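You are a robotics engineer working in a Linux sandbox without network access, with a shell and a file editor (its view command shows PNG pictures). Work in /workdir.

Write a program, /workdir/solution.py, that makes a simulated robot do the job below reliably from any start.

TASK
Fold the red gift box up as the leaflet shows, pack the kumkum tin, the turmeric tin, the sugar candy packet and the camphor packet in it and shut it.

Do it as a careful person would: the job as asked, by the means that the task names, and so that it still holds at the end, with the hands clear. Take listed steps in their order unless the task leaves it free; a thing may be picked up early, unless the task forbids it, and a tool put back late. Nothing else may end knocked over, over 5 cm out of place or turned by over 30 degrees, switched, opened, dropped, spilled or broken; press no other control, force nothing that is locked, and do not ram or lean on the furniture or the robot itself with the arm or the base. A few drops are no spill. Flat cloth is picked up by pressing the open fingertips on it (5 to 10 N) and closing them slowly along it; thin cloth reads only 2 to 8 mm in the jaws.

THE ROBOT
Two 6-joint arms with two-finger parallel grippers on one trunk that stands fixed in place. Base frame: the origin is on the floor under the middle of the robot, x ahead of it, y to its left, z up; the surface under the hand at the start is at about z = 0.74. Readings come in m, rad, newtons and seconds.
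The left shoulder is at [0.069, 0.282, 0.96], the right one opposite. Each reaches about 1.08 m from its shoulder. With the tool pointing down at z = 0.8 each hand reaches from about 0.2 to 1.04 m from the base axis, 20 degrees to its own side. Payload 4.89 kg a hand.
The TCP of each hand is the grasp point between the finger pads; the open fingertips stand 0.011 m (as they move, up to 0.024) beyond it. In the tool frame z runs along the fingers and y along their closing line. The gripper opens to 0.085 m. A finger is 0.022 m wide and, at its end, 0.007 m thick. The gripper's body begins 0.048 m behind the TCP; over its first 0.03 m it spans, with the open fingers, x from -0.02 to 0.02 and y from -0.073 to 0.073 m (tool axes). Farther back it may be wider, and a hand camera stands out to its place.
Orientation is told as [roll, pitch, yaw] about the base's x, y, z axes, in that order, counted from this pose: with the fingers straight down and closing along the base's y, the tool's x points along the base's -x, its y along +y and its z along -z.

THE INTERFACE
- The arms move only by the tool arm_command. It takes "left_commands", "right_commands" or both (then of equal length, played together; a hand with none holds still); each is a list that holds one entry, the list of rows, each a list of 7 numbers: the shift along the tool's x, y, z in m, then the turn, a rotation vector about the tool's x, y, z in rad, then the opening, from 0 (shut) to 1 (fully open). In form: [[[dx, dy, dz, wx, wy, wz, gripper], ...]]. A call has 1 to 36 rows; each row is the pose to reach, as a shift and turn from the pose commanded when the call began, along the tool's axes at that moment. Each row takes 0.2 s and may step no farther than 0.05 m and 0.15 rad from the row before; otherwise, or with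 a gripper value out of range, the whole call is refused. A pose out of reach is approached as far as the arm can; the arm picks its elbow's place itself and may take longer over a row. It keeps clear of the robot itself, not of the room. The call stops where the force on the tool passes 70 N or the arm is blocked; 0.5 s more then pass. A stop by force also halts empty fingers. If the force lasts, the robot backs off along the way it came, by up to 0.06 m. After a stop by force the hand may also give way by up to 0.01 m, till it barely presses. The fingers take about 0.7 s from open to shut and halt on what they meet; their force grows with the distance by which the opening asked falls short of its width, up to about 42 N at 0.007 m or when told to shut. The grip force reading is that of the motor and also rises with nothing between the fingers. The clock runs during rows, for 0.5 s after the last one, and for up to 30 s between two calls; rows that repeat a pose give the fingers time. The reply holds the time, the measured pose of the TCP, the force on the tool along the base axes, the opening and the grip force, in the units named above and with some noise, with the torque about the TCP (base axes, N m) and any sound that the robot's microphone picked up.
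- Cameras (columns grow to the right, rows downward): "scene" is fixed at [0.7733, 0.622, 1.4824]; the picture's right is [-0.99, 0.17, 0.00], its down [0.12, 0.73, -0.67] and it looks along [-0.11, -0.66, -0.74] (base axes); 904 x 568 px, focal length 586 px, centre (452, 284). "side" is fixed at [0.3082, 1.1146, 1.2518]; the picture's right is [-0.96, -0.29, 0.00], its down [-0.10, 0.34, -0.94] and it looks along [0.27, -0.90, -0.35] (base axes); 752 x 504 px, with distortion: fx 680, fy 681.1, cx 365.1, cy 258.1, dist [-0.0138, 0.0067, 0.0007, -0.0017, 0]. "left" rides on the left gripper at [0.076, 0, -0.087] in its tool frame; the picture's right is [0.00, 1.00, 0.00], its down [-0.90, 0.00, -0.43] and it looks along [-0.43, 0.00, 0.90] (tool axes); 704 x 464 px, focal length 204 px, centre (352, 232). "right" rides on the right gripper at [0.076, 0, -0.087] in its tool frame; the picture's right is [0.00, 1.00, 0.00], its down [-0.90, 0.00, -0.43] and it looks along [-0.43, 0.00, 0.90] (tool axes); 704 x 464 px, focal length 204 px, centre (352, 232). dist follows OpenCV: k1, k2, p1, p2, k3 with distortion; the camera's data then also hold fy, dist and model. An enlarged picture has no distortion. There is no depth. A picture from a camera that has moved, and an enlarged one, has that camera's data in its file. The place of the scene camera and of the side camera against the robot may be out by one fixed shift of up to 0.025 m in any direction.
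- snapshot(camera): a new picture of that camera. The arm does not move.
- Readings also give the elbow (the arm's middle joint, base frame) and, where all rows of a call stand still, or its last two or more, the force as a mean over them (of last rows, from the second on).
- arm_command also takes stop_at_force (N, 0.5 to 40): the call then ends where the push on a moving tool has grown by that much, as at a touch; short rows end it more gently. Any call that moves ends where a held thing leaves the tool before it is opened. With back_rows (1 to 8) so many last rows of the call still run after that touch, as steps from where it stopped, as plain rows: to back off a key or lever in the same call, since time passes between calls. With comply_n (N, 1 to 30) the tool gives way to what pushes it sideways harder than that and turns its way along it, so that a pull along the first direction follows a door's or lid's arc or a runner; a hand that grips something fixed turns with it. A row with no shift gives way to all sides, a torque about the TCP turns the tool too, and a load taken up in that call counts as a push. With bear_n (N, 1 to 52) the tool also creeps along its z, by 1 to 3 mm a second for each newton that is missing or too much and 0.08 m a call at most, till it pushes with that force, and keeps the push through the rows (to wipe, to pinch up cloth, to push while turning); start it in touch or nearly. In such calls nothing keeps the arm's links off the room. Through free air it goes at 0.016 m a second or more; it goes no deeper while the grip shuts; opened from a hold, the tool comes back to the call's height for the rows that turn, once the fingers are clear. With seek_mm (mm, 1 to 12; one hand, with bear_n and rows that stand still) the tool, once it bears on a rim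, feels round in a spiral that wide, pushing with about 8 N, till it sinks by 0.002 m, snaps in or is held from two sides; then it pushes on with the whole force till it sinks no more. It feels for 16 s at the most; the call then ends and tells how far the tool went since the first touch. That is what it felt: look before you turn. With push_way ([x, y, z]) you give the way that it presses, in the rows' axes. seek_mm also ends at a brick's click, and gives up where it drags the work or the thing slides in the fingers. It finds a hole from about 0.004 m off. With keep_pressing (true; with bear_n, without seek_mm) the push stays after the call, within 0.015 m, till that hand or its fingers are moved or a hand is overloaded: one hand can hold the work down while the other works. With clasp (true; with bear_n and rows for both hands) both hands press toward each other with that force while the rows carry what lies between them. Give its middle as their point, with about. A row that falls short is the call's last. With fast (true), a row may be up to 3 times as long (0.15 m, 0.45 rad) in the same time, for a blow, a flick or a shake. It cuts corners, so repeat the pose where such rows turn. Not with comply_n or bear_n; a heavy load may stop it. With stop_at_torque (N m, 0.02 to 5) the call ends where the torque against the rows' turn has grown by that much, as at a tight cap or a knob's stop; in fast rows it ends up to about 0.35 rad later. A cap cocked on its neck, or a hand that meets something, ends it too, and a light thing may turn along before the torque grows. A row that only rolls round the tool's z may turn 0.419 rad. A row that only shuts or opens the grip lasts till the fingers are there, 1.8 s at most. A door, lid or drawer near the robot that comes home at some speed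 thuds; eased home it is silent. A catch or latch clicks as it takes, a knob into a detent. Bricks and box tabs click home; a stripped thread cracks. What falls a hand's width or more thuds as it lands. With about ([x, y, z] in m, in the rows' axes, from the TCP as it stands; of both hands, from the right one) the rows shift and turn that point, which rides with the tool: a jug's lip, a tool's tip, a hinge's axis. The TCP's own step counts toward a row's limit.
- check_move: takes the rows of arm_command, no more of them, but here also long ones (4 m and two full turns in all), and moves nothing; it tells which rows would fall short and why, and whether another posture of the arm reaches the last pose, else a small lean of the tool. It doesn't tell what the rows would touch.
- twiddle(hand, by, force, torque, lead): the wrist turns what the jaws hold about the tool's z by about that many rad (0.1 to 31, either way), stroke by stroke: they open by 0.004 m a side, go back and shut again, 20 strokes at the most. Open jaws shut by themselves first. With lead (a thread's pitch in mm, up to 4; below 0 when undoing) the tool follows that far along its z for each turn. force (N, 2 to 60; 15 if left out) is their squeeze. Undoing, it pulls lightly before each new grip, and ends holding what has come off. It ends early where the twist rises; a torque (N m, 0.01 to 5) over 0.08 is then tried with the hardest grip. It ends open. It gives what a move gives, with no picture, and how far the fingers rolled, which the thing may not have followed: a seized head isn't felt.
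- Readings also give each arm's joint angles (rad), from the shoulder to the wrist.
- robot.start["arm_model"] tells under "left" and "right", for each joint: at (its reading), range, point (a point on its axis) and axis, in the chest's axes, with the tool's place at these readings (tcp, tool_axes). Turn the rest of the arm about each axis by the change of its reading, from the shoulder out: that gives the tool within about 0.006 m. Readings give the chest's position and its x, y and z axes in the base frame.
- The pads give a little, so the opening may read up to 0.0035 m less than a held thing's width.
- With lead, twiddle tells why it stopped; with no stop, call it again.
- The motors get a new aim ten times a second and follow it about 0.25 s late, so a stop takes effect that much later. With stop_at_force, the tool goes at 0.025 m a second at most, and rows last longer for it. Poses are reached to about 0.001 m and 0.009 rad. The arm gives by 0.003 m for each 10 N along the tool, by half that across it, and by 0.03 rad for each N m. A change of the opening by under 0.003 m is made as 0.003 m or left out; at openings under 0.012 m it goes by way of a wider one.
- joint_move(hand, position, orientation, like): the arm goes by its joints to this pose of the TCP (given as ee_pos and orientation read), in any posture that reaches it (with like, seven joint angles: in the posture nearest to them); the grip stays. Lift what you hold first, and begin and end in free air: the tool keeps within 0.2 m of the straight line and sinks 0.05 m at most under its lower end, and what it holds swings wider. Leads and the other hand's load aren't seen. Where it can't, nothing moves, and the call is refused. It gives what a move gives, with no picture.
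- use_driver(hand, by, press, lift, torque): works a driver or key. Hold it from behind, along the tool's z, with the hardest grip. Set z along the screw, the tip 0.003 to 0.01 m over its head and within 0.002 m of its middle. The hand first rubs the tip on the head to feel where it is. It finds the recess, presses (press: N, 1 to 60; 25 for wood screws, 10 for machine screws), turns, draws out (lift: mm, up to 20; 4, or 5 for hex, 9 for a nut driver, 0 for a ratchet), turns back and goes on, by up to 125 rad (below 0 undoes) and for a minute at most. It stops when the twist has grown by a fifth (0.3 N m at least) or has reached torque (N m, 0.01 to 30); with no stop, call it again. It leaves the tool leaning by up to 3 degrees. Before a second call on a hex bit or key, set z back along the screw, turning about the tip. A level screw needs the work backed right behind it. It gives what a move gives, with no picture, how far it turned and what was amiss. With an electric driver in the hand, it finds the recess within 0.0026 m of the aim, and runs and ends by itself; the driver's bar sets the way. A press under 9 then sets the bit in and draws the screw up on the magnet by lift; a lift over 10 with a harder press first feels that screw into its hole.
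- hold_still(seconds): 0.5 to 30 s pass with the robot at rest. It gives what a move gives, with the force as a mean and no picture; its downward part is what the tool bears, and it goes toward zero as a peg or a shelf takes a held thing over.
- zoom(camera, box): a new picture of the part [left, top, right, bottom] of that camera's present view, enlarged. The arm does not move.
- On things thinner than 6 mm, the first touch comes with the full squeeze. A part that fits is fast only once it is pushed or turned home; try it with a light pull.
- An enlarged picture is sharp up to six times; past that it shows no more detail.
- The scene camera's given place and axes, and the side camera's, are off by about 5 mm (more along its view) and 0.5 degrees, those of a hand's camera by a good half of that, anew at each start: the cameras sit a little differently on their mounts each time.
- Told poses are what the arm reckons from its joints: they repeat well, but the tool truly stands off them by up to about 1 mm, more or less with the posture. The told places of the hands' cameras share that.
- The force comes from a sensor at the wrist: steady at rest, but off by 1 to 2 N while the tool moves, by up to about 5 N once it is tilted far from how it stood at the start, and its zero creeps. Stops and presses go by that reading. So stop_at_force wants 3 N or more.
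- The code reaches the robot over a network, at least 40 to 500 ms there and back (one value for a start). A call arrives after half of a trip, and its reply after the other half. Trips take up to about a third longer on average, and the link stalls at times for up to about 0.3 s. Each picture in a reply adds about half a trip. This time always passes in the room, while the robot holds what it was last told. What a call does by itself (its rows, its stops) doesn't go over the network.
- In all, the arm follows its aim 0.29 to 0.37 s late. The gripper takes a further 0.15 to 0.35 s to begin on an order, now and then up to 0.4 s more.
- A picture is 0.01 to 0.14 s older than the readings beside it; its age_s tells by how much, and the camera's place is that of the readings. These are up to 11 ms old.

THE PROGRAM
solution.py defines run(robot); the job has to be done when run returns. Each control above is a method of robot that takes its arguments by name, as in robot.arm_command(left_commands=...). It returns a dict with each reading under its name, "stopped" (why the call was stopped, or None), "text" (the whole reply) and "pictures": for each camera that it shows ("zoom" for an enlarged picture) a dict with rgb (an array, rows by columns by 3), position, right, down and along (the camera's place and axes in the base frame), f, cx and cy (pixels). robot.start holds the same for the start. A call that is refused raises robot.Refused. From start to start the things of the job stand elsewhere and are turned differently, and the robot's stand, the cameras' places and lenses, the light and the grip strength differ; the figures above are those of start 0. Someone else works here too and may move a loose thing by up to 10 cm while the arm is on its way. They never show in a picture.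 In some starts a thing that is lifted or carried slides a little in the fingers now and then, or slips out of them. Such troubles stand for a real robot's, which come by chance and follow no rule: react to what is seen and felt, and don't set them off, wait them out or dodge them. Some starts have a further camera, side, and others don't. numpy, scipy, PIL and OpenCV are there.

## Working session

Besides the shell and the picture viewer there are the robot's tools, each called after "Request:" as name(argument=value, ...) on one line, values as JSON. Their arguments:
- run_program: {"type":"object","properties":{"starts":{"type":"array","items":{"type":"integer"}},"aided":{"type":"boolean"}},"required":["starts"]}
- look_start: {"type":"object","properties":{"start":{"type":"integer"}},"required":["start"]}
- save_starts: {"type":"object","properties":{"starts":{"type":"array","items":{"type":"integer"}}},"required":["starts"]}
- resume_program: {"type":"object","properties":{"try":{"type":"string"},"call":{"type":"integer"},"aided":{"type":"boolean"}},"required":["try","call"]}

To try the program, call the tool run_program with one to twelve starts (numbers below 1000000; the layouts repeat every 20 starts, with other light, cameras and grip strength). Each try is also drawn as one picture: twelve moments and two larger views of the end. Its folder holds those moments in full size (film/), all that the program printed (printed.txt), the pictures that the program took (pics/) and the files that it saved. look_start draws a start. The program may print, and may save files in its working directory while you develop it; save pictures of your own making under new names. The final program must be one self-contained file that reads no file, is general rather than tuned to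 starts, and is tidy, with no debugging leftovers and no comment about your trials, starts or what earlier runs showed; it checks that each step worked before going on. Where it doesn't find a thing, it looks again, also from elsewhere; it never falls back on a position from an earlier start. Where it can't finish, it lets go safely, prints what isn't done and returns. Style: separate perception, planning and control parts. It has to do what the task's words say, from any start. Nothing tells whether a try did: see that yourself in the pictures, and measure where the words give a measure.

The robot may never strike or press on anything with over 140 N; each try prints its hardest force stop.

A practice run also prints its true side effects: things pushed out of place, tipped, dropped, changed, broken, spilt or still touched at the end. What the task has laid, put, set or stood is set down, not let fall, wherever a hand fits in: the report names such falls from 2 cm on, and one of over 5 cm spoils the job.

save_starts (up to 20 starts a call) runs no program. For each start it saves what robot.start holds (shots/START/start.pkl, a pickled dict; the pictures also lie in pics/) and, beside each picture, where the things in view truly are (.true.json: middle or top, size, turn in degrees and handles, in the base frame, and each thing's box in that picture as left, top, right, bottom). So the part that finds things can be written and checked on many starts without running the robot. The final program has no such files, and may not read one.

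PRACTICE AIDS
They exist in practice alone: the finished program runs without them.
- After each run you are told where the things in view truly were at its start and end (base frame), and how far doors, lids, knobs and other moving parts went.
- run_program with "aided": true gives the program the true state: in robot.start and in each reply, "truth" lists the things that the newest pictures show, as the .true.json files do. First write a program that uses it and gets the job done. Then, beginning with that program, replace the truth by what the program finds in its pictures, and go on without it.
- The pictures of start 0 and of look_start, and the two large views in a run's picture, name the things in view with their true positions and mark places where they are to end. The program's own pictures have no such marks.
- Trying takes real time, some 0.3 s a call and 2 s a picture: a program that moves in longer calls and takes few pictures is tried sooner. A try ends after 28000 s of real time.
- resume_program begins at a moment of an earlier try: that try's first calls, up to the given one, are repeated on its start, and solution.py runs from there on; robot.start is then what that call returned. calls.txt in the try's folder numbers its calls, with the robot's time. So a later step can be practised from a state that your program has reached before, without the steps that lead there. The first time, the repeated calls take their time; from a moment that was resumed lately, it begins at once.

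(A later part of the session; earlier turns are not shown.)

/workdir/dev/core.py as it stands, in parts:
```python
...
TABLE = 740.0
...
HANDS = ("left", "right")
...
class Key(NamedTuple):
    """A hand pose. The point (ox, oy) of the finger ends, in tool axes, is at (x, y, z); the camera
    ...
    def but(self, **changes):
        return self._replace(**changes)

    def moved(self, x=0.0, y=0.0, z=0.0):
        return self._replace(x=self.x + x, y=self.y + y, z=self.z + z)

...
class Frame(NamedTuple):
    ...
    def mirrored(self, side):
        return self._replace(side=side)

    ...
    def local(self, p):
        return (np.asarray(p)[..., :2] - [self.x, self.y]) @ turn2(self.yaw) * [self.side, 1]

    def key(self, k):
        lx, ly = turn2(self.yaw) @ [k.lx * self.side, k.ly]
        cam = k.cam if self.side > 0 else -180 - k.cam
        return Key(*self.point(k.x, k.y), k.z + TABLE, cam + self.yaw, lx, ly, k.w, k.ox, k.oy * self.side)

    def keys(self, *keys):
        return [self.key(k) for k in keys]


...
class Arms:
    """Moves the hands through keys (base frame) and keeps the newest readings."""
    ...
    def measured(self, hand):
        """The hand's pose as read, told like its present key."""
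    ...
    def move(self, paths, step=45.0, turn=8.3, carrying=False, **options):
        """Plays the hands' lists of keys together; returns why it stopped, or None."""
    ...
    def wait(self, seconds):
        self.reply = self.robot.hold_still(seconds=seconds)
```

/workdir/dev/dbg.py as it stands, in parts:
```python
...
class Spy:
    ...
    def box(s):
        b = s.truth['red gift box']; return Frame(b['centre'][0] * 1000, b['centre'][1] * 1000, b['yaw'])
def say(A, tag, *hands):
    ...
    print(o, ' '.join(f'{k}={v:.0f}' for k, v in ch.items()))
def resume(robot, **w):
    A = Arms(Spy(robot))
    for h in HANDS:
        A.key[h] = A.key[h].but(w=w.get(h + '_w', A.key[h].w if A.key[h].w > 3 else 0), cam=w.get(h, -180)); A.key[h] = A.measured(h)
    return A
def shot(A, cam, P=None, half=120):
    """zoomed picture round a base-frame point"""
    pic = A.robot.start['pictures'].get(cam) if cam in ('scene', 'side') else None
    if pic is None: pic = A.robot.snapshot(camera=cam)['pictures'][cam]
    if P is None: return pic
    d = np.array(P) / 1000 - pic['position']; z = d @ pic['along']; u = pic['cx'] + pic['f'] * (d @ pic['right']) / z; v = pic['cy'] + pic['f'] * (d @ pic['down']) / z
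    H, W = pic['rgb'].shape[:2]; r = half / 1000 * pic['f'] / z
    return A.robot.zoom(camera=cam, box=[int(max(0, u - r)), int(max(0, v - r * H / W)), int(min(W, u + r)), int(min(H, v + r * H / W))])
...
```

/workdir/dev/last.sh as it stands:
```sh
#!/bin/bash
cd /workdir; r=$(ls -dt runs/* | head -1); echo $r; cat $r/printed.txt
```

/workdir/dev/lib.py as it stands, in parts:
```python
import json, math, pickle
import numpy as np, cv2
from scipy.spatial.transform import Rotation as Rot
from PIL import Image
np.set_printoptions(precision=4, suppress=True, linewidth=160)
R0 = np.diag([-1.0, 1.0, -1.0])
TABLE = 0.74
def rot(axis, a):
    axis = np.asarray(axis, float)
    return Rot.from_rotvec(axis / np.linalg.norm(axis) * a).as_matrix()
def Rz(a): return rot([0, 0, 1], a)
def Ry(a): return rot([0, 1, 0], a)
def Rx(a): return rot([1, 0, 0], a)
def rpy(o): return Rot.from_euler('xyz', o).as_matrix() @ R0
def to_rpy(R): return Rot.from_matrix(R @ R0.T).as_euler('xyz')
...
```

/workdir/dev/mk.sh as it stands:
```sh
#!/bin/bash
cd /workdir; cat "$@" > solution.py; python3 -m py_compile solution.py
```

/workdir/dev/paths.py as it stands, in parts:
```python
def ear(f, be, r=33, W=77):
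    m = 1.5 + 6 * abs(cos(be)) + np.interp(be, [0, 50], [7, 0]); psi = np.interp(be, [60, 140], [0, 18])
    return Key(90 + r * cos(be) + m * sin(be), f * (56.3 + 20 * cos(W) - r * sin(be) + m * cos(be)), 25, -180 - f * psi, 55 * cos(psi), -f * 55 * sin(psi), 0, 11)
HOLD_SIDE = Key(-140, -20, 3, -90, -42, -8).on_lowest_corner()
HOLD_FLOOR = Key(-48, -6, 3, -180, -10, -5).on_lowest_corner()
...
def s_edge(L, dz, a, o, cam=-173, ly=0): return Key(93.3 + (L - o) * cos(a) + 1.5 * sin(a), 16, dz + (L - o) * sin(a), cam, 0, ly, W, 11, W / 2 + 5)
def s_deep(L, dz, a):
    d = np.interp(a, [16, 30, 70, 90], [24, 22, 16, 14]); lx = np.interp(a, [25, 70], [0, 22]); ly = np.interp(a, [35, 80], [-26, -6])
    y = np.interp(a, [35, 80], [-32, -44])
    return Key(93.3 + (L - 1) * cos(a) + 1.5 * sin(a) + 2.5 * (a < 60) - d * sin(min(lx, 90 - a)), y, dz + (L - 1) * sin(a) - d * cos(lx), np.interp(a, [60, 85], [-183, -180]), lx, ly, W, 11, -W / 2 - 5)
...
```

View /workdir/tmp/leaf.png

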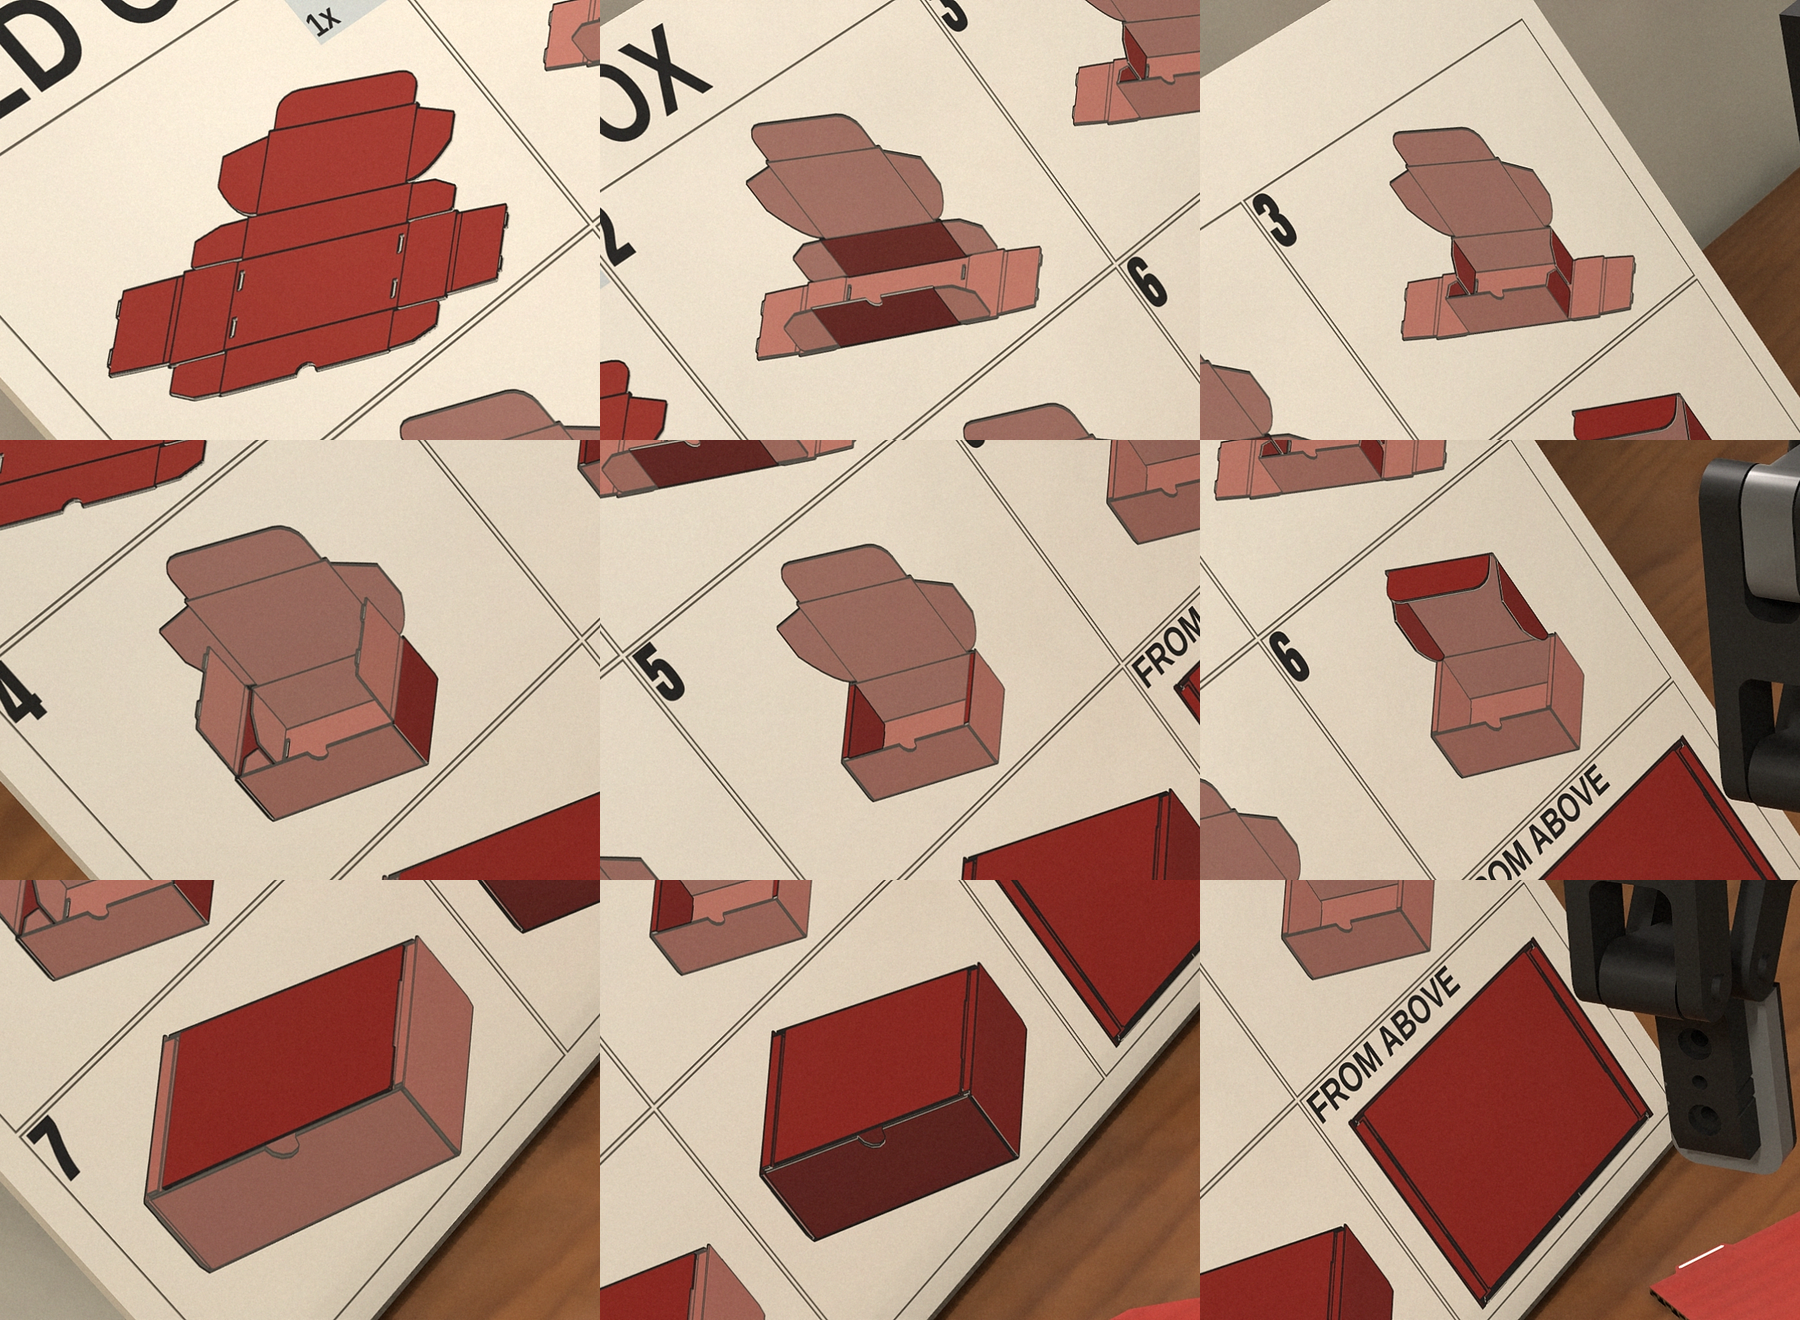

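View /workdir/runs/024_start19/film.png

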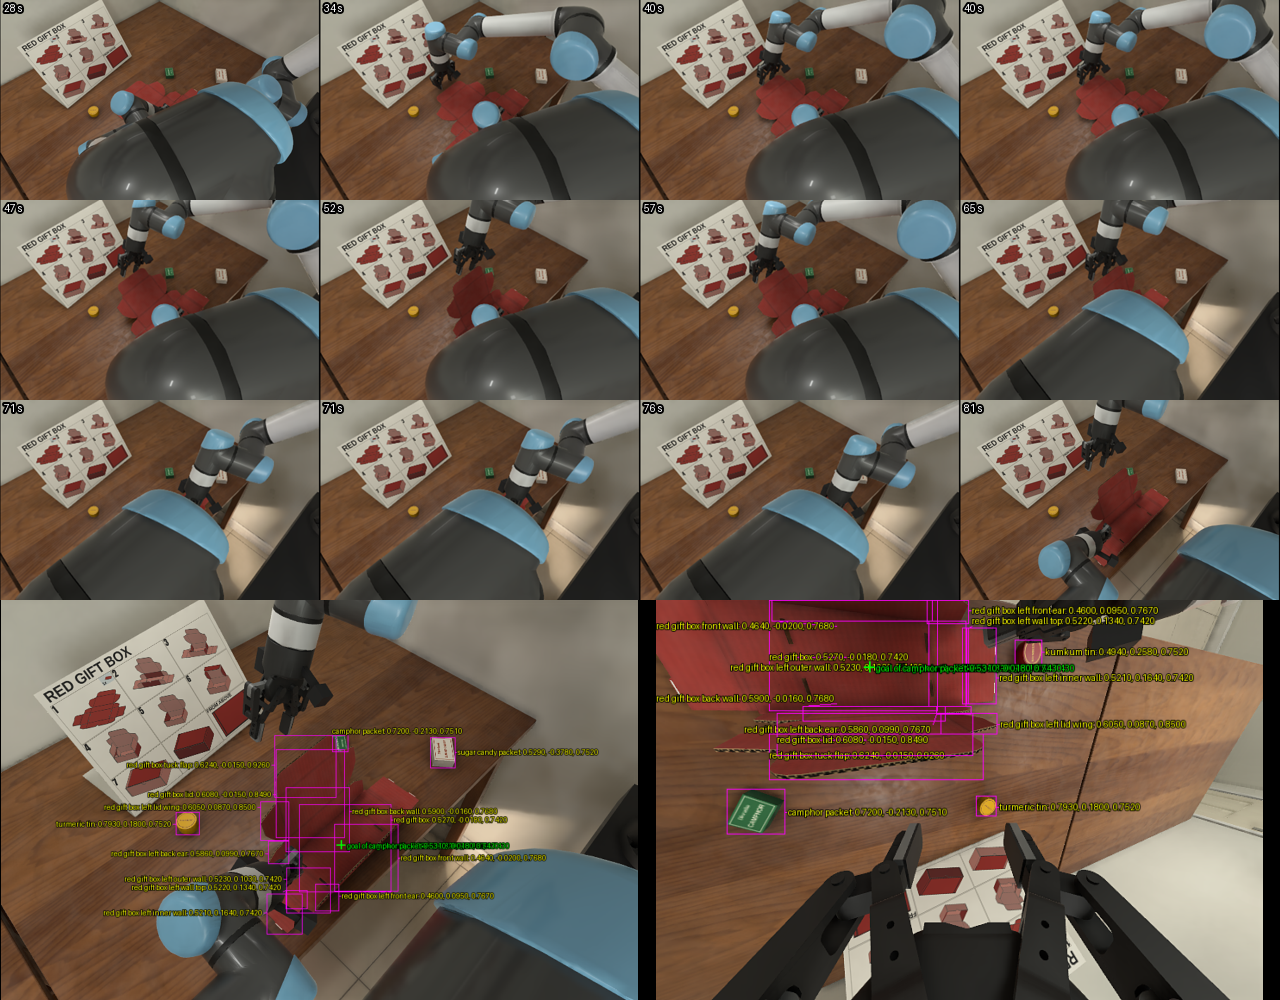

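```bash
cd /workdir && cat > dev/f3.py <<'EOF'
def ears(A, b, h, top=155):
    for f in (1, -1):
        k0 = ear(f, -25)
        A.move({h: b.keys(k0.but(x=175, z=45, y=k0.y), k0)}); say(A, f'e{f} at', h)
        for lo, hi in ((-10, 50), (65, 110), (125, top)):
            A.move({h: b.keys(*[ear(f, be) for be in range(lo, hi + 1, 15)])}, step=12); say(A, f'e{f} {hi}', h)
        A.wait(1); say(A, 'held', h)
        A.move({h: b.keys(*[ear(f, be) for be in range(top - 25, 79, -25)], ear(f, 80).but(x=170, z=40))}); say(A, 'off', h)
def run(robot):
    A = resume(robot); spy = A.robot; b = spy.box()
    k = ear(1, -25)
    A.move({'left': b.keys(HOLD_SIDE.moved(z=40), HOLD_SIDE.moved(z=8)), 'right': b.keys(Key(230, 120, 260, -140, 23, 0, 0), k.but(x=200, z=80))})
    A.move({'left': b.keys(*[HOLD_SIDE.moved(z=-10)] * 2)}, step=6); say(A, 'hold', 'left')
    ears(A, b, 'right')
    shot(A, 'right')
EOF
dev/mk.sh dev/core.py dev/dbg.py dev/paths.py dev/f3.py
```

```text
(no output)
```

Request:
resume_program(try="024_start19", call=34, aided=true)

```text
start 19: the program ran to its end; ended at 113 s after 15 calls; force stops 0; side effects: gift box left side is still touched; picture: runs/025_start19/film.png
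truly, at the start (base frame, m): red gift box middle [0.545, -0.045, 0.741], turned -82.0 degrees; kumkum tin middle [0.494, 0.258, 0.752], turned -173.0 degrees; red gift box inside top [0.549, -0.044, 0.743], turned -82.0 degrees; turmeric tin middle [0.793, 0.18, 0.752], turned -133.0 degrees; sugar candy packet middle [0.529, -0.378, 0.752], turned -49.0 degrees; camphor packet middle [0.72, -0.213, 0.751], turned 140.0 degrees; red gift box right inner wall middle [0.571, -0.225, 0.741], turned to 0.0 degrees (shut 90.0, open 0.0); red gift box right wall top middle [0.567, -0.195, 0.741], turned to 0.0 degrees (shut 90.0, open 0.0); red gift box right outer wall middle [0.562, -0.165, 0.741], turned to -0.0 degrees (shut 90.0, open 0.0); red gift box right front ear middle [0.48, -0.17, 0.741], turned to -0.0 degrees (shut 90.0, open 0.0); red gift box right back ear middle [0.643, -0.147, 0.741], turned to 0.0 degrees (shut 90.0, open 0.0); red gift box left inner wall middle [0.52, 0.135, 0.741], turned to 0.0 degrees (shut 90.0, open 0.0); red gift box front wall middle [0.462, -0.057, 0.741], turned to 0.0 degrees (shut 90.0, open 0.0); red gift box left back ear middle [0.611, 0.08, 0.741], turned to 0.0 degrees (shut 90.0, open 0.0); red gift box left lid wing middle [0.697, 0.08, 0.741], turned to 0.0 degrees (shut 90.0, open 0.0); red gift box left wall top middle [0.524, 0.105, 0.741], turned to 0.0 degrees (shut 90.0, open 0.0)
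truly, at the end (base frame, m): red gift box middle [0.527, -0.018, 0.742], turned -88.0 degrees; kumkum tin middle [0.494, 0.258, 0.752], turned -173.0 degrees; red gift box inside top [0.531, -0.018, 0.743], turned -88.0 degrees; turmeric tin middle [0.793, 0.18, 0.752], turned -133.0 degrees; sugar candy packet middle [0.529, -0.378, 0.752], turned -49.0 degrees; camphor packet middle [0.72, -0.213, 0.751], turned 140.0 degrees; red gift box left wall top middle [0.522, 0.134, 0.741], turned to 1.3 degrees (shut 90.0, open 0.0); red gift box left inner wall middle [0.521, 0.164, 0.742], turned to 0.0 degrees (shut 90.0, open 0.0); red gift box left outer wall middle [0.523, 0.103, 0.741], turned to -0.2 degrees (shut 90.0, open 0.0); red gift box right inner wall middle [0.533, -0.2, 0.742], turned to 0.0 degrees (shut 90.0, open 0.0); red gift box left front ear middle [0.458, 0.095, 0.766], turned to -1.3 degrees (shut 90.0, open 0.0); red gift box right wall top middle [0.532, -0.17, 0.742], turned to 0.2 degrees (shut 90.0, open 0.0); red gift box left back ear middle [0.589, 0.099, 0.766], turned to -1.4 degrees (shut 90.0, open 0.0); red gift box right outer wall middle [0.531, -0.139, 0.742], turned to -0.0 degrees (shut 90.0, open 0.0); red gift box right front ear middle [0.489, -0.113, 0.774], turned to 81.3 degrees (shut 90.0, open 0.0); red gift box right back ear middle [0.572, -0.109, 0.775], turned to 82.8 degrees (shut 90.0, open 0.0)
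truly, parts that move: red gift box right inner wall turns from 90 (shut) to 0 (open) degrees: 0 at the start, 0 to 0 on the way, 0 at the end; red gift box right wall top turns from 90 (shut) to 0 (open) degrees: 0 at the start, 0 to 0.2 on the way, 0.2 at the end; red gift box right outer wall turns from 90 (shut) to 0 (open) degrees: -0 at the start, -0 to -0 on the way, -0 at the end; red gift box right front ear turns from 90 (shut) to 0 (open) degrees: -0 at the start, -1.4 to 146.3 on the way, 81.3 at the end; red gift box right back ear turns from 90 (shut) to 0 (open) degrees: 0 at the start, -1.4 to 149.4 on the way, 82.8 at the end; red gift box left inner wall turns from 90 (shut) to 0 (open) degrees: 0 at the start, 0 to 0 on the way, 0 at the end; red gift box front wall turns from 90 (shut) to 0 (open) degrees: 0 at the start, 0 to 77.7 on the way, 72.4 at the end; red gift box left back ear turns from 90 (shut) to 0 (open) degrees: 0 at the start, -1.5 to 0 on the way, -1.4 at the end
[2] 87s hold l:[-140.6  -19.7    1.6] e8.6 F[ 0.4 -2.6 24.9] w0 box([0.527, -0.018, 0.742], -88.0, 0) tuck=2 lfe=-1 lt=1 lbe=-1 lid=1 f=78 b=76 rbe=-1
[3] 88s e1 at r:[113.4  87.2  25. ] e0.6 F[-1.7 -0.7 -0.4] w0 
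[4] 90s e1 50 r:[115.6  39.4  24.8] e0.6 F[-0.9  1.4 -0.1] w0 rbe=46
[5] 92s e1 110 r:[81.8 28.9 24.8] e0.4 F[-0.  -1.  -1.1] w0 rbe=109 rfe=-1
[6] 94s e1 155 r:[62.4 40.3 24.6] e0.7 F[-0.6 -1.7 -1.2] w0 b=70 rbe=149
[7] 96s held r:[62.3 40.5 24.7] e0.7 F[-0.8 -1.8 -1.1] w0 
[8] 99s off r:[169.3  29.3  38.8] e1.5 F[-2.3 -1.1 -0.2] w0 rbe=83
[9] 102s e-1 at r:[114.1 -86.6  24.1] e1.2 F[-1.4 -1.   0. ] w0 
[10] 104s e-1 50 r:[115.4 -38.5  24.6] e0.6 F[-1.3 -2.3 -0.5] w0 rfe=48
[11] 106s e-1 110 r:[ 82.3 -27.7  24.3] e1.1 F[-0.5  0.5  0. ] w0 rfe=107
[12] 108s e-1 155 r:[ 63.  -39.3  24.6] e1.4 F[-1.   0.7  0.4] w0 f=72 rfe=146
[13] 110s held r:[ 62.9 -39.4  24.6] e1.3 F[-1.2  0.6  0.2] w0 
[14] 112s off r:[169.9 -28.8  39.2] e0.8 F[-2.5 -0.6 -0.7] w0 rfe=81
```

```bash
cd /workdir && cat > dev/f4.py <<'EOF'
def ears(A, b, h, top=155):
    for f in (1, -1):
        k0 = ear(f, -25)
        A.move({h: b.keys(k0.but(x=175, z=45, y=k0.y), k0)})
        A.move({h: b.keys(*[ear(f, be) for be in range(-10, top + 1, 15)])}, step=12); say(A, f'e{f}', h)
        A.wait(1)
        A.move({h: b.keys(*[ear(f, be) for be in range(top - 25, 79, -25)], ear(f, 80).but(x=170, z=40))}); say(A, 'off', h)
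def side_up(A, b, h):
    L = 115.2; dz = 0
    A.move({h: b.keys(s_edge(L, 0, 0, -10).moved(z=80).but(w=0, lx=20), s_edge(L, 0, 0, -10).moved(z=60), s_edge(L, 0, 0, -10).moved(z=10))})
    A.move({h: b.keys(*[s_edge(L, 0, 0, -10).moved(z=-2)] * 2)}, step=6); say(A, 'touch', h)
    dz = A.measured(h).z - TABLE - .5
    A.move({h: b.keys(*[s_edge(L, dz, 0, 2.5)] * 2)}, step=4); say(A, 'in', h)
    L = b.local(A.measured(h)[:2])[0] - 93.3
    A.move({h: b.keys(s_edge(L, dz, 0, 1.7), s_edge(L, dz, 3, 1.8), s_edge(L, dz, 10, 2.2, ly=-11), s_edge(L, dz, 16, 2.8, ly=-26))}, step=10); say(A, 'A', h)
    A.move({h: b.keys(s_edge(L, dz, 16, 2.8, -178, -26), s_deep(L, dz, 16.5))}, turn=3); say(A, 'swap', h)
    for lo, hi in ((18, 30), (34, 50), (54, 70), (74, 90)):
        A.move({h: b.keys(*[s_deep(L, dz, a) for a in range(lo, hi + 1, 4)])}, step=15); say(A, f'a{hi}', h)
def run(robot):
    A = resume(robot, left=-180, right=-270); spy = A.robot; b = spy.box(); m = b.mirrored(-1)
    print(A.key)
    A.move({'right': m.keys(Key(-170, -20, 120, -180, -20, -5), HOLD_FLOOR.moved(z=110), HOLD_FLOOR.moved(z=8))}) if 0 else None
    A.move({'right': b.keys(ear(-1, 80).but(x=200, z=100), Key(150, -40, 130, -90, 20, -10)) + m.keys(HOLD_FLOOR.moved(z=110), HOLD_FLOOR.moved(z=8))})
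    A.move({'right': m.keys(*[HOLD_FLOOR.moved(z=-10)] * 2)}, step=6); say(A, 'hold', 'right')
    A.move({'left': b.keys(HOLD_SIDE.moved(z=10), HOLD_SIDE.moved(x=-50, z=70)) + m.keys(ear(1, -25).but(x=200, z=80))})
    ears(A, m, 'left')
    side_up(A, m, 'left')
    shot(A, 'left'); shot(A, 'right')
EOF
dev/mk.sh dev/core.py dev/dbg.py dev/paths.py dev/f4.py; cat runs/025_start19/calls.txt | tail -3
```

```text
47 109.8 s hold_still
48 111.9 s arm_command
49 112.3 s snapshot
```

Request:
resume_program(try="025_start19", call=48, aided=true)

```text
start 19: the program ran to its end; ended at 164 s after 22 calls; force stops 1, the hardest at 70 N; side effects: gift box is still touched; picture: runs/026_start19/film.png
truly, at the start (base frame, m): red gift box middle [0.545, -0.045, 0.741], turned -82.0 degrees; kumkum tin middle [0.494, 0.258, 0.752], turned -173.0 degrees; red gift box inside top [0.549, -0.044, 0.743], turned -82.0 degrees; turmeric tin middle [0.793, 0.18, 0.752], turned -133.0 degrees; sugar candy packet middle [0.529, -0.378, 0.752], turned -49.0 degrees; camphor packet middle [0.72, -0.213, 0.751], turned 140.0 degrees; red gift box right inner wall middle [0.571, -0.225, 0.741], turned to 0.0 degrees (shut 90.0, open 0.0); red gift box right wall top middle [0.567, -0.195, 0.741], turned to 0.0 degrees (shut 90.0, open 0.0); red gift box right outer wall middle [0.562, -0.165, 0.741], turned to -0.0 degrees (shut 90.0, open 0.0); red gift box right front ear middle [0.48, -0.17, 0.741], turned to -0.0 degrees (shut 90.0, open 0.0); red gift box right back ear middle [0.643, -0.147, 0.741], turned to 0.0 degrees (shut 90.0, open 0.0); red gift box left inner wall middle [0.52, 0.135, 0.741], turned to 0.0 degrees (shut 90.0, open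 0.0); red gift box front wall middle [0.462, -0.057, 0.741], turned to 0.0 degrees (shut 90.0, open 0.0); red gift box left back ear middle [0.611, 0.08, 0.741], turned to 0.0 degrees (shut 90.0, open 0.0); red gift box left lid wing middle [0.697, 0.08, 0.741], turned to 0.0 degrees (shut 90.0, open 0.0); red gift box left wall top middle [0.524, 0.105, 0.741], turned to 0.0 degrees (shut 90.0, open 0.0)
truly, at the end (base frame, m): red gift box middle [0.517, -0.054, 0.741], turned -79.0 degrees; kumkum tin middle [0.494, 0.258, 0.752], turned -173.0 degrees; red gift box inside top [0.52, -0.053, 0.743], turned -79.0 degrees; turmeric tin middle [0.793, 0.18, 0.752], turned -133.0 degrees; camphor packet middle [0.72, -0.213, 0.751], turned 140.0 degrees; red gift box back wall middle [0.579, -0.042, 0.768], turned to 76.2 degrees (shut 90.0, open 0.0); red gift box front wall middle [0.453, -0.066, 0.767], turned to 72.4 degrees (shut 90.0, open 0.0); red gift box left lid wing middle [0.58, 0.063, 0.849], turned to 0.6 degrees (shut 90.0, open 0.0); red gift box right back ear middle [0.572, -0.138, 0.773], turned to 82.5 degrees (shut 90.0, open 0.0); red gift box right front ear middle [0.494, -0.154, 0.774], turned to 80.9 degrees (shut 90.0, open 0.0); red gift box left back ear middle [0.549, 0.068, 0.769], turned to 18.8 degrees (shut 90.0, open 0.0); red gift box lid middle [0.599, -0.038, 0.848], turned to -1.3 degrees (shut 90.0, open 0.0); red gift box right outer wall middle [0.539, -0.172, 0.742], turned to 0.1 degrees (shut 90.0, open 0.0); red gift box left wall top middle [0.488, 0.096, 0.742], turned to 0.8 degrees (shut 90.0, open 0.0); red gift box left outer wall middle [0.494, 0.065, 0.742], turned to 0.1 degrees (shut 90.0, open 0.0); red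 gift box left inner wall middle [0.482, 0.125, 0.742], turned to 0.0 degrees (shut 90.0, open 0.0)
truly, parts that move: red gift box right inner wall turns from 90 (shut) to 0 (open) degrees: 0 at the start, 0 to 0 on the way, 0 at the end; red gift box right wall top turns from 90 (shut) to 0 (open) degrees: 0 at the start, 0 to 0.2 on the way, 0.2 at the end; red gift box right outer wall turns from 90 (shut) to 0 (open) degrees: -0 at the start, -0 to 0.3 on the way, 0.1 at the end; red gift box right front ear turns from 90 (shut) to 0 (open) degrees: -0 at the start, -1.3 to 146.3 on the way, 80.9 at the end; red gift box right back ear turns from 90 (shut) to 0 (open) degrees: 0 at the start, -1.4 to 149.4 on the way, 82.5 at the end; red gift box left inner wall turns from 90 (shut) to 0 (open) degrees: 0 at the start, 0 to 0 on the way, 0 at the end; red gift box front wall turns from 90 (shut) to 0 (open) degrees: 0 at the start, 0 to 77.6 on the way, 72.4 at the end; red gift box left back ear turns from 90 (shut) to 0 (open) degrees: 0 at the start, -1.4 to 40.7 on the way, 18.8 at the end
{'left': Key(x=np.float64(513.5950839337414), y=np.float64(118.46859256663501), z=np.float64(746.9293319091666), cam=-178.13218587011846, lx=np.float64(-9.630246453958586), ly=np.float64(42.24368709546514), w=0, ox=0.0, oy=0.0), 'right': Key(x=np.float64(505.02616711750665), y=np.float64(-195.24154791181522), z=np.float64(770.55693251045), cam=-263.45720765922795, lx=np.float64(6.076168885639612), ly=np.float64(-54.667811948336514), w=0, ox=0.0, oy=0.0)}
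[2] 121s hold r:[48.2 -5.4  4. ] e11.0 F[ 1.9 -6.5 28.7] w0 box([0.527, -0.018, 0.741], -88.0, 0) lt=1 lfe=-1 lbe=-1 rfe=81 rbe=83 f=72 b=70
STOP 5 stopped in row 10 (right hand): the force on the tool passed its limit at 70 N (the readings are from after the stop); the commanded pose is now the measured one
[5] 129s e1 l:[-87.7  68.9  18.6] e0.0 F[-0.2 -0.3  2.9] w0 box([0.512, -0.026, 0.741], -74.0, 0) lbe=22 b=89 lid=1
[7] 134s off l:[-167.7   96.1   40.6] e1.6 F[-0.2 -0.3  0.8] w0 box([0.511, -0.035, 0.741], -72.0, 0) lbe=14 b=76 lid=-1
[9] 139s e-1 l:[-104.3  -12.8   26.4] e2.7 F[-4.3 -0.4  5.3] w0 box([0.517, -0.054, 0.741], -79.0, 0) lbe=40 b=86 lid=-2
[11] 143s off l:[-207.    15.5   39.8] e1.3 F[-0.3 -0.3  1.2] w0 lbe=19 b=76
[13] 148s touch l:[-248.1   68.5    1.3] e4.0 F[-1.3 -1.4  8.5] w44 
[14] 150s in l:[-235.6   65.6    1.5] e1.6 F[-0.6  0.4  0.2] w44 
[15] 152s A l:[-230.    65.3   32.5] e2.0 F[-1.1 -0.6  0.9] w44 
[16] 154s swap l:[-242.3   18.5    9.3] e2.3 F[-0.4 -0.6  0.7] w44 
[17] 156s a30 l:[-231.6   16.5   35.5] e2.4 F[-0.5 -0.7  0.3] w44 
[18] 158s a50 l:[-203.8    8.1   69.1] e1.6 F[-0.7  0.   0.5] w44 
[19] 161s a70 l:[-167.8   -2.9   92.4] e2.0 F[-0.1  0.3  0.4] w44 
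[20] 163s a90 l:[-135.7  -11.3  100.6] e1.8 F[-0.4  0.3  0.3] w44
```

View /workdir/runs/026_start19/film.png

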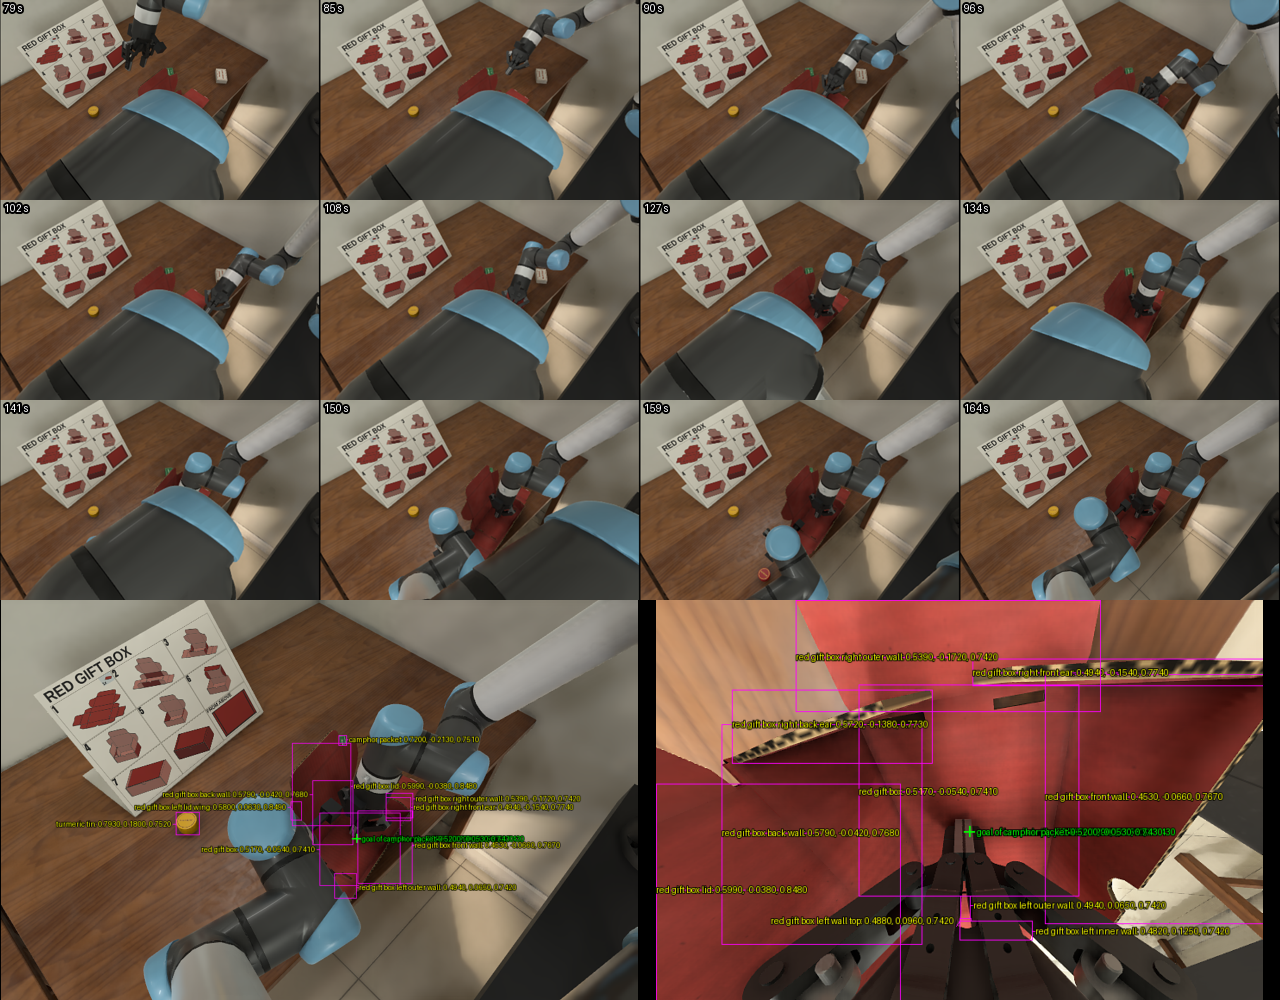

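```bash
cd /workdir && tail -24 runs/026_start19/calls.txt; ls runs/026_start19/film
```

```text
47 109.8 s hold_still
48 111.9 s arm_command
49 118.8 s arm_command
50 120.7 s arm_command
51 124.8 s arm_command
52 126.5 s arm_command
53 129.4 s arm_command
54 131.3 s hold_still
55 133.6 s arm_command
56 135.7 s arm_command
57 139.2 s arm_command
58 141.1 s hold_still
59 143.2 s arm_command
60 146.3 s arm_command
61 148.0 s arm_command
62 150.1 s arm_command
63 152.4 s arm_command
64 154.5 s arm_command
65 156.4 s arm_command
66 158.5 s arm_command
67 160.6 s arm_command
68 162.7 s arm_command
69 163.2 s snapshot
70 163.8 s snapshot
00_79s.png
01_85s.png
02_90s.png
03_96s.png
04_102s.png
05_108s.png
06_127s.png
07_134s.png
08_141s.png
09_150s.png
10_159s.png
11_164s.png
```

```bash
cd /workdir && python3 - <<'EOF'
s=open('dev/f4.py').read()
i=s.index("    ears(A, m, 'left')")
s=s[:i]+'''    say(A, 'pre', *HANDS)
    k0 = ear(1, -25)
    A.move({'left': m.keys(k0.but(x=175, z=45), k0)}); say(A, 'at', *HANDS)
    for be in range(-10, 131, 20):
        if A.move({'left': m.keys(ear(1, be))}, step=12): break
        say(A, f'b{be}', *HANDS); print(A.reply['left_joint angles'], A.reply['left_elbow'], A.reply['right_elbow'])
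    say(A, 'end', *HANDS)
    shot(A, 'left'); shot(A, 'right'); shot(A, 'scene')
'''
open('dev/f4b.py','w').write(s)
EOF
dev/mk.sh dev/core.py dev/dbg.py dev/paths.py dev/f4b.py
```

```text
(no output)
```

Request:
resume_program(try="025_start19", call=48, aided=true)

```text
start 19: the program ran to its end; ended at 136 s after 12 calls; force stops 1, the hardest at 70 N; side effects: gift box is still touched; gift box left back ear is still touched; picture: runs/027_start19/film.png
truly, at the start (base frame, m): red gift box middle [0.545, -0.045, 0.741], turned -82.0 degrees; kumkum tin middle [0.494, 0.258, 0.752], turned -173.0 degrees; red gift box inside top [0.549, -0.044, 0.743], turned -82.0 degrees; turmeric tin middle [0.793, 0.18, 0.752], turned -133.0 degrees; sugar candy packet middle [0.529, -0.378, 0.752], turned -49.0 degrees; camphor packet middle [0.72, -0.213, 0.751], turned 140.0 degrees; red gift box right inner wall middle [0.571, -0.225, 0.741], turned to 0.0 degrees (shut 90.0, open 0.0); red gift box right wall top middle [0.567, -0.195, 0.741], turned to 0.0 degrees (shut 90.0, open 0.0); red gift box right outer wall middle [0.562, -0.165, 0.741], turned to -0.0 degrees (shut 90.0, open 0.0); red gift box right front ear middle [0.48, -0.17, 0.741], turned to -0.0 degrees (shut 90.0, open 0.0); red gift box right back ear middle [0.643, -0.147, 0.741], turned to 0.0 degrees (shut 90.0, open 0.0); red gift box left inner wall middle [0.52, 0.135, 0.741], turned to 0.0 degrees (shut 90.0, open 0.0); red gift box front wall middle [0.462, -0.057, 0.741], turned to 0.0 degrees (shut 90.0, open 0.0); red gift box left back ear middle [0.611, 0.08, 0.741], turned to 0.0 degrees (shut 90.0, open 0.0); red gift box left lid wing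 middle [0.697, 0.08, 0.741], turned to 0.0 degrees (shut 90.0, open 0.0); red gift box left wall top middle [0.524, 0.105, 0.741], turned to 0.0 degrees (shut 90.0, open 0.0)
truly, at the end (base frame, m): red gift box middle [0.517, -0.021, 0.741], turned -77.0 degrees; kumkum tin middle [0.494, 0.258, 0.752], turned -173.0 degrees; red gift box inside top [0.52, -0.02, 0.743], turned -77.0 degrees; turmeric tin middle [0.793, 0.18, 0.752], turned -133.0 degrees; sugar candy packet middle [0.529, -0.378, 0.752], turned -49.0 degrees; camphor packet middle [0.72, -0.213, 0.751], turned 140.0 degrees; red gift box left back ear middle [0.546, 0.103, 0.769], turned to 16.9 degrees (shut 90.0, open 0.0); red gift box right back ear middle [0.575, -0.103, 0.773], turned to 82.7 degrees (shut 90.0, open 0.0); red gift box right front ear middle [0.497, -0.121, 0.774], turned to 81.1 degrees (shut 90.0, open 0.0); red gift box left outer wall middle [0.49, 0.097, 0.742], turned to 0.0 degrees (shut 90.0, open 0.0); red gift box back wall middle [0.578, -0.007, 0.768], turned to 76.0 degrees (shut 90.0, open 0.0); red gift box left wall top middle [0.483, 0.127, 0.742], turned to 1.0 degrees (shut 90.0, open 0.0); red gift box front wall middle [0.453, -0.035, 0.767], turned to 72.4 degrees (shut 90.0, open 0.0); red gift box right outer wall middle [0.543, -0.139, 0.742], turned to 0.1 degrees (shut 90.0, open 0.0); red gift box left lid wing middle [0.575, 0.097, 0.849], turned to 0.0 degrees (shut 90.0, open 0.0); red gift box left inner wall middle [0.476, 0.157, 0.742], turned to 0.0 degrees (shut 90.0, open 0.0)
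truly, parts that move: red gift box right inner wall turns from 90 (shut) to 0 (open) degrees: 0 at the start, 0 to 0 on the way, 0 at the end; red gift box right wall top turns from 90 (shut) to 0 (open) degrees: 0 at the start, 0 to 0.2 on the way, 0.2 at the end; red gift box right outer wall turns from 90 (shut) to 0 (open) degrees: -0 at the start, -0 to 0.1 on the way, 0.1 at the end; red gift box right front ear turns from 90 (shut) to 0 (open) degrees: -0 at the start, -0 to 81.3 on the way, 81.1 at the end; red gift box right back ear turns from 90 (shut) to 0 (open) degrees: 0 at the start, 0 to 82.8 on the way, 82.7 at the end; red gift box left inner wall turns from 90 (shut) to 0 (open) degrees: 0 at the start, 0 to 0 on the way, 0 at the end; red gift box front wall turns from 90 (shut) to 0 (open) degrees: 0 at the start, 0 to 72.4 on the way, 72.4 at the end; red gift box left back ear turns from 90 (shut) to 0 (open) degrees: 0 at the start, -1.4 to 20.1 on the way, 16.9 at the end
{'left': Key(x=np.float64(513.5950839337414), y=np.float64(118.46859256663501), z=np.float64(746.9293319091666), cam=-178.13218587011846, lx=np.float64(-9.630246453958586), ly=np.float64(42.24368709546514), w=0, ox=0.0, oy=0.0), 'right': Key(x=np.float64(505.02616711750665), y=np.float64(-195.24154791181522), z=np.float64(770.55693251045), cam=-263.45720765922795, lx=np.float64(6.076168885639612), ly=np.float64(-54.667811948336514), w=0, ox=0.0, oy=0.0)}
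[2] 121s hold r:[48.2 -5.4  4. ] e11.0 F[ 1.9 -6.5 28.7] w0 box([0.527, -0.018, 0.741], -88.0, 0) lt=1 lfe=-1 lbe=-1 rfe=81 rbe=83 f=72 b=70
[3] 125s pre l:[-199.2   87.    73.1] e7.0 F[-0.8 -0.2  1.3] w0 r:[48.2 -5.4  4. ] e11.0 F[ 1.6 -6.5 29.9] w0 lid=1
[4] 126s at l:[-115.    87.1   18.6] e6.5 F[-3.6  0.2  5.8] w0 r:[48.2 -5.3  4. ] e11.0 F[ 1.2 -6.1 29.1] w0 
[5] 128s b-10 l:[-119.    80.9   18.6] e6.4 F[1.5 2.5 5.9] w0 r:[48.1 -5.3  4. ] e11.0 F[ 1.4 -6.2 29. ] w0 lbe=1
[-0.075, 0.74, 0.0, 2.033, 2.716, 0.618, 1.503] [0.346, 0.435, 1.274] [0.2649, -0.332, 1.3219]
[6] 129s b10 l:[-123.1   68.4   18.9] e6.3 F[0.2 3.5 6.3] w0 r:[48.1 -5.1  4. ] e11.0 F[ 1.7 -6.3 28.9] w0 lbe=12 b=71
[-0.086, 0.724, 0.0, 2.072, 2.728, 0.618, 1.489] [0.3409, 0.4371, 1.278] [0.2649, -0.332, 1.3219]
[7] 131s b30 l:[-121.7   62.2   18.4] e7.0 F[-3.6  8.2  4.1] w0 r:[48.4 -4.5  4. ] e11.0 F[ 2.3 -9.  30.2] w0 box([0.524, -0.018, 0.741], -86.0, 0) lbe=16 b=73
[-0.086, 0.71, 0.0, 2.114, 2.761, 0.621, 1.491] [0.3369, 0.437, 1.2821] [0.2639, -0.333, 1.322]
[8] 132s b50 l:[-111.4   62.6   18.4] e7.4 F[-5.   9.2  3.4] w0 r:[47.7 -5.4  4. ] e11.1 F[  3.  -10.8  30.2] w0 box([0.52, -0.019, 0.741], -81.0, 0) lbe=20 b=75
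[-0.073, 0.703, 0.0, 2.147, 2.806, 0.625, 1.513] [0.3351, 0.433, 1.2839] [0.2641, -0.3331, 1.3229]
STOP 9 stopped in row 2 (right hand): the force on the tool passed its limit at 70 N (the readings are from after the stop); the commanded pose is now the measured one
[9] 134s end l:[-102.1   65.8   18.6] e0.0 F[-1.   0.   1.3] w0 r:[46.3 -4.4  4.7] e0.0 F[ 0.2 -0.6  1.9] w0 box([0.517, -0.021, 0.741], -77.0, 0) lbe=18 b=76
```

```bash
cd /workdir && dev/last.sh
```

```text
runs/027_start19
{'left': Key(x=np.float64(513.5950839337414), y=np.float64(118.46859256663501), z=np.float64(746.9293319091666), cam=-178.13218587011846, lx=np.float64(-9.630246453958586), ly=np.float64(42.24368709546514), w=0, ox=0.0, oy=0.0), 'right': Key(x=np.float64(505.02616711750665), y=np.float64(-195.24154791181522), z=np.float64(770.55693251045), cam=-263.45720765922795, lx=np.float64(6.076168885639612), ly=np.float64(-54.667811948336514), w=0, ox=0.0, oy=0.0)}
[2] 121s hold r:[48.2 -5.4  4. ] e11.0 F[ 1.9 -6.5 28.7] w0 box([0.527, -0.018, 0.741], -88.0, 0) lt=1 lfe=-1 lbe=-1 rfe=81 rbe=83 f=72 b=70
[3] 125s pre l:[-199.2   87.    73.1] e7.0 F[-0.8 -0.2  1.3] w0 r:[48.2 -5.4  4. ] e11.0 F[ 1.6 -6.5 29.9] w0 lid=1
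[4] 126s at l:[-115.    87.1   18.6] e6.5 F[-3.6  0.2  5.8] w0 r:[48.2 -5.3  4. ] e11.0 F[ 1.2 -6.1 29.1] w0 
[5] 128s b-10 l:[-119.    80.9   18.6] e6.4 F[1.5 2.5 5.9] w0 r:[48.1 -5.3  4. ] e11.0 F[ 1.4 -6.2 29. ] w0 lbe=1
[-0.075, 0.74, 0.0, 2.033, 2.716, 0.618, 1.503] [0.346, 0.435, 1.274] [0.2649, -0.332, 1.3219]
[6] 129s b10 l:[-123.1   68.4   18.9] e6.3 F[0.2 3.5 6.3] w0 r:[48.1 -5.1  4. ] e11.0 F[ 1.7 -6.3 28.9] w0 lbe=12 b=71
[-0.086, 0.724, 0.0, 2.072, 2.728, 0.618, 1.489] [0.3409, 0.4371, 1.278] [0.2649, -0.332, 1.3219]
[7] 131s b30 l:[-121.7   62.2   18.4] e7.0 F[-3.6  8.2  4.1] w0 r:[48.4 -4.5  4. ] e11.0 F[ 2.3 -9.  30.2] w0 box([0.524, -0.018, 0.741], -86.0, 0) lbe=16 b=73
[-0.086, 0.71, 0.0, 2.114, 2.761, 0.621, 1.491] [0.3369, 0.437, 1.2821] [0.2639, -0.333, 1.322]
[8] 132s b50 l:[-111.4   62.6   18.4] e7.4 F[-5.   9.2  3.4] w0 r:[47.7 -5.4  4. ] e11.1 F[  3.  -10.8  30.2] w0 box([0.52, -0.019, 0.741], -81.0, 0) lbe=20 b=75
[-0.073, 0.703, 0.0, 2.147, 2.806, 0.625, 1.513] [0.3351, 0.433, 1.2839] [0.2641, -0.3331, 1.3229]
STOP 9 stopped in row 2 (right hand): the force on the tool passed its limit at 70 N (the readings are from after the stop); the commanded pose is now the measured one
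[9] 134s end l:[-102.1   65.8   18.6] e0.0 F[-1.   0.   1.3] w0 r:[46.3 -4.4  4.7] e0.0 F[ 0.2 -0.6  1.9] w0 box([0.517, -0.021, 0.741], -77.0, 0) lbe=18 b=76
```

```bash
cd /workdir && python3 - <<'EOF'
s=open('dev/dbg.py').read()
s=s.replace('''def resume(robot, **w):
    A = Arms(Spy(robot))
''','''import json
class DevArms(Arms):
    log = {}
    def dump(s):
        s.log[s.robot.n] = {h: [float(v) for v in k] for h, k in s.key.items()}; json.dump(s.log, open('keys.json', 'w'))
    def _play(s, *a):
        r = super()._play(*a); s.dump(); return r
    def wait(s, t):
        super().wait(t); s.dump()
def resume(robot, **w):
    A = DevArms(Spy(robot)); A.robot.n = RESUME.get('n', 0)
    if 'keys' in RESUME:
        A.key = {h: Key(*k) for h, k in RESUME['keys'].items()}; return A
''')
open('dev/dbg.py','w').write(s)
open('dev/mk.sh','w').write('''#!/bin/bash
# R=try:call dev/mk.sh files...
cd /workdir; python3 - "$R" > tmp/res.py <<'PY'
import sys, json, glob, os
r = sys.argv[1]; o = {}
if r:
    t, n = r.split(':'); n = int(n); o['n'] = n
    f = glob.glob(f'runs/{t}*/**/keys.json', recursive=True)
    if f:
        L = {int(k): v for k, v in json.load(open(f[0])).items()}; c = [k for k in L if k <= n]
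        if c: o['keys'] = L[max(c)]
print('RESUME =', o)
PY
cat tmp/res.py "$@" > solution.py; python3 -m py_compile solution.py; cut -c1-60 tmp/res.py
''')
s=open('dev/f4.py').read()
s=s.replace("    print(A.key)\n","    A.key['left'] = b.key(HOLD_SIDE.moved(z=-10))\n")
s=s.replace("    A.move({'right': m.keys(Key(-170, -20, 120, -180, -20, -5), HOLD_FLOOR.moved(z=110), HOLD_FLOOR.moved(z=8))}) if 0 else None\n","")
s=s.replace("[HOLD_FLOOR.moved(z=-10)]","[HOLD_FLOOR.moved(z=-7)]")
open('dev/f4.py','w').write(s)
EOF
R=025:48 dev/mk.sh dev/core.py dev/dbg.py dev/paths.py dev/f4.py
```

```text
RESUME = {'n': 48}
```

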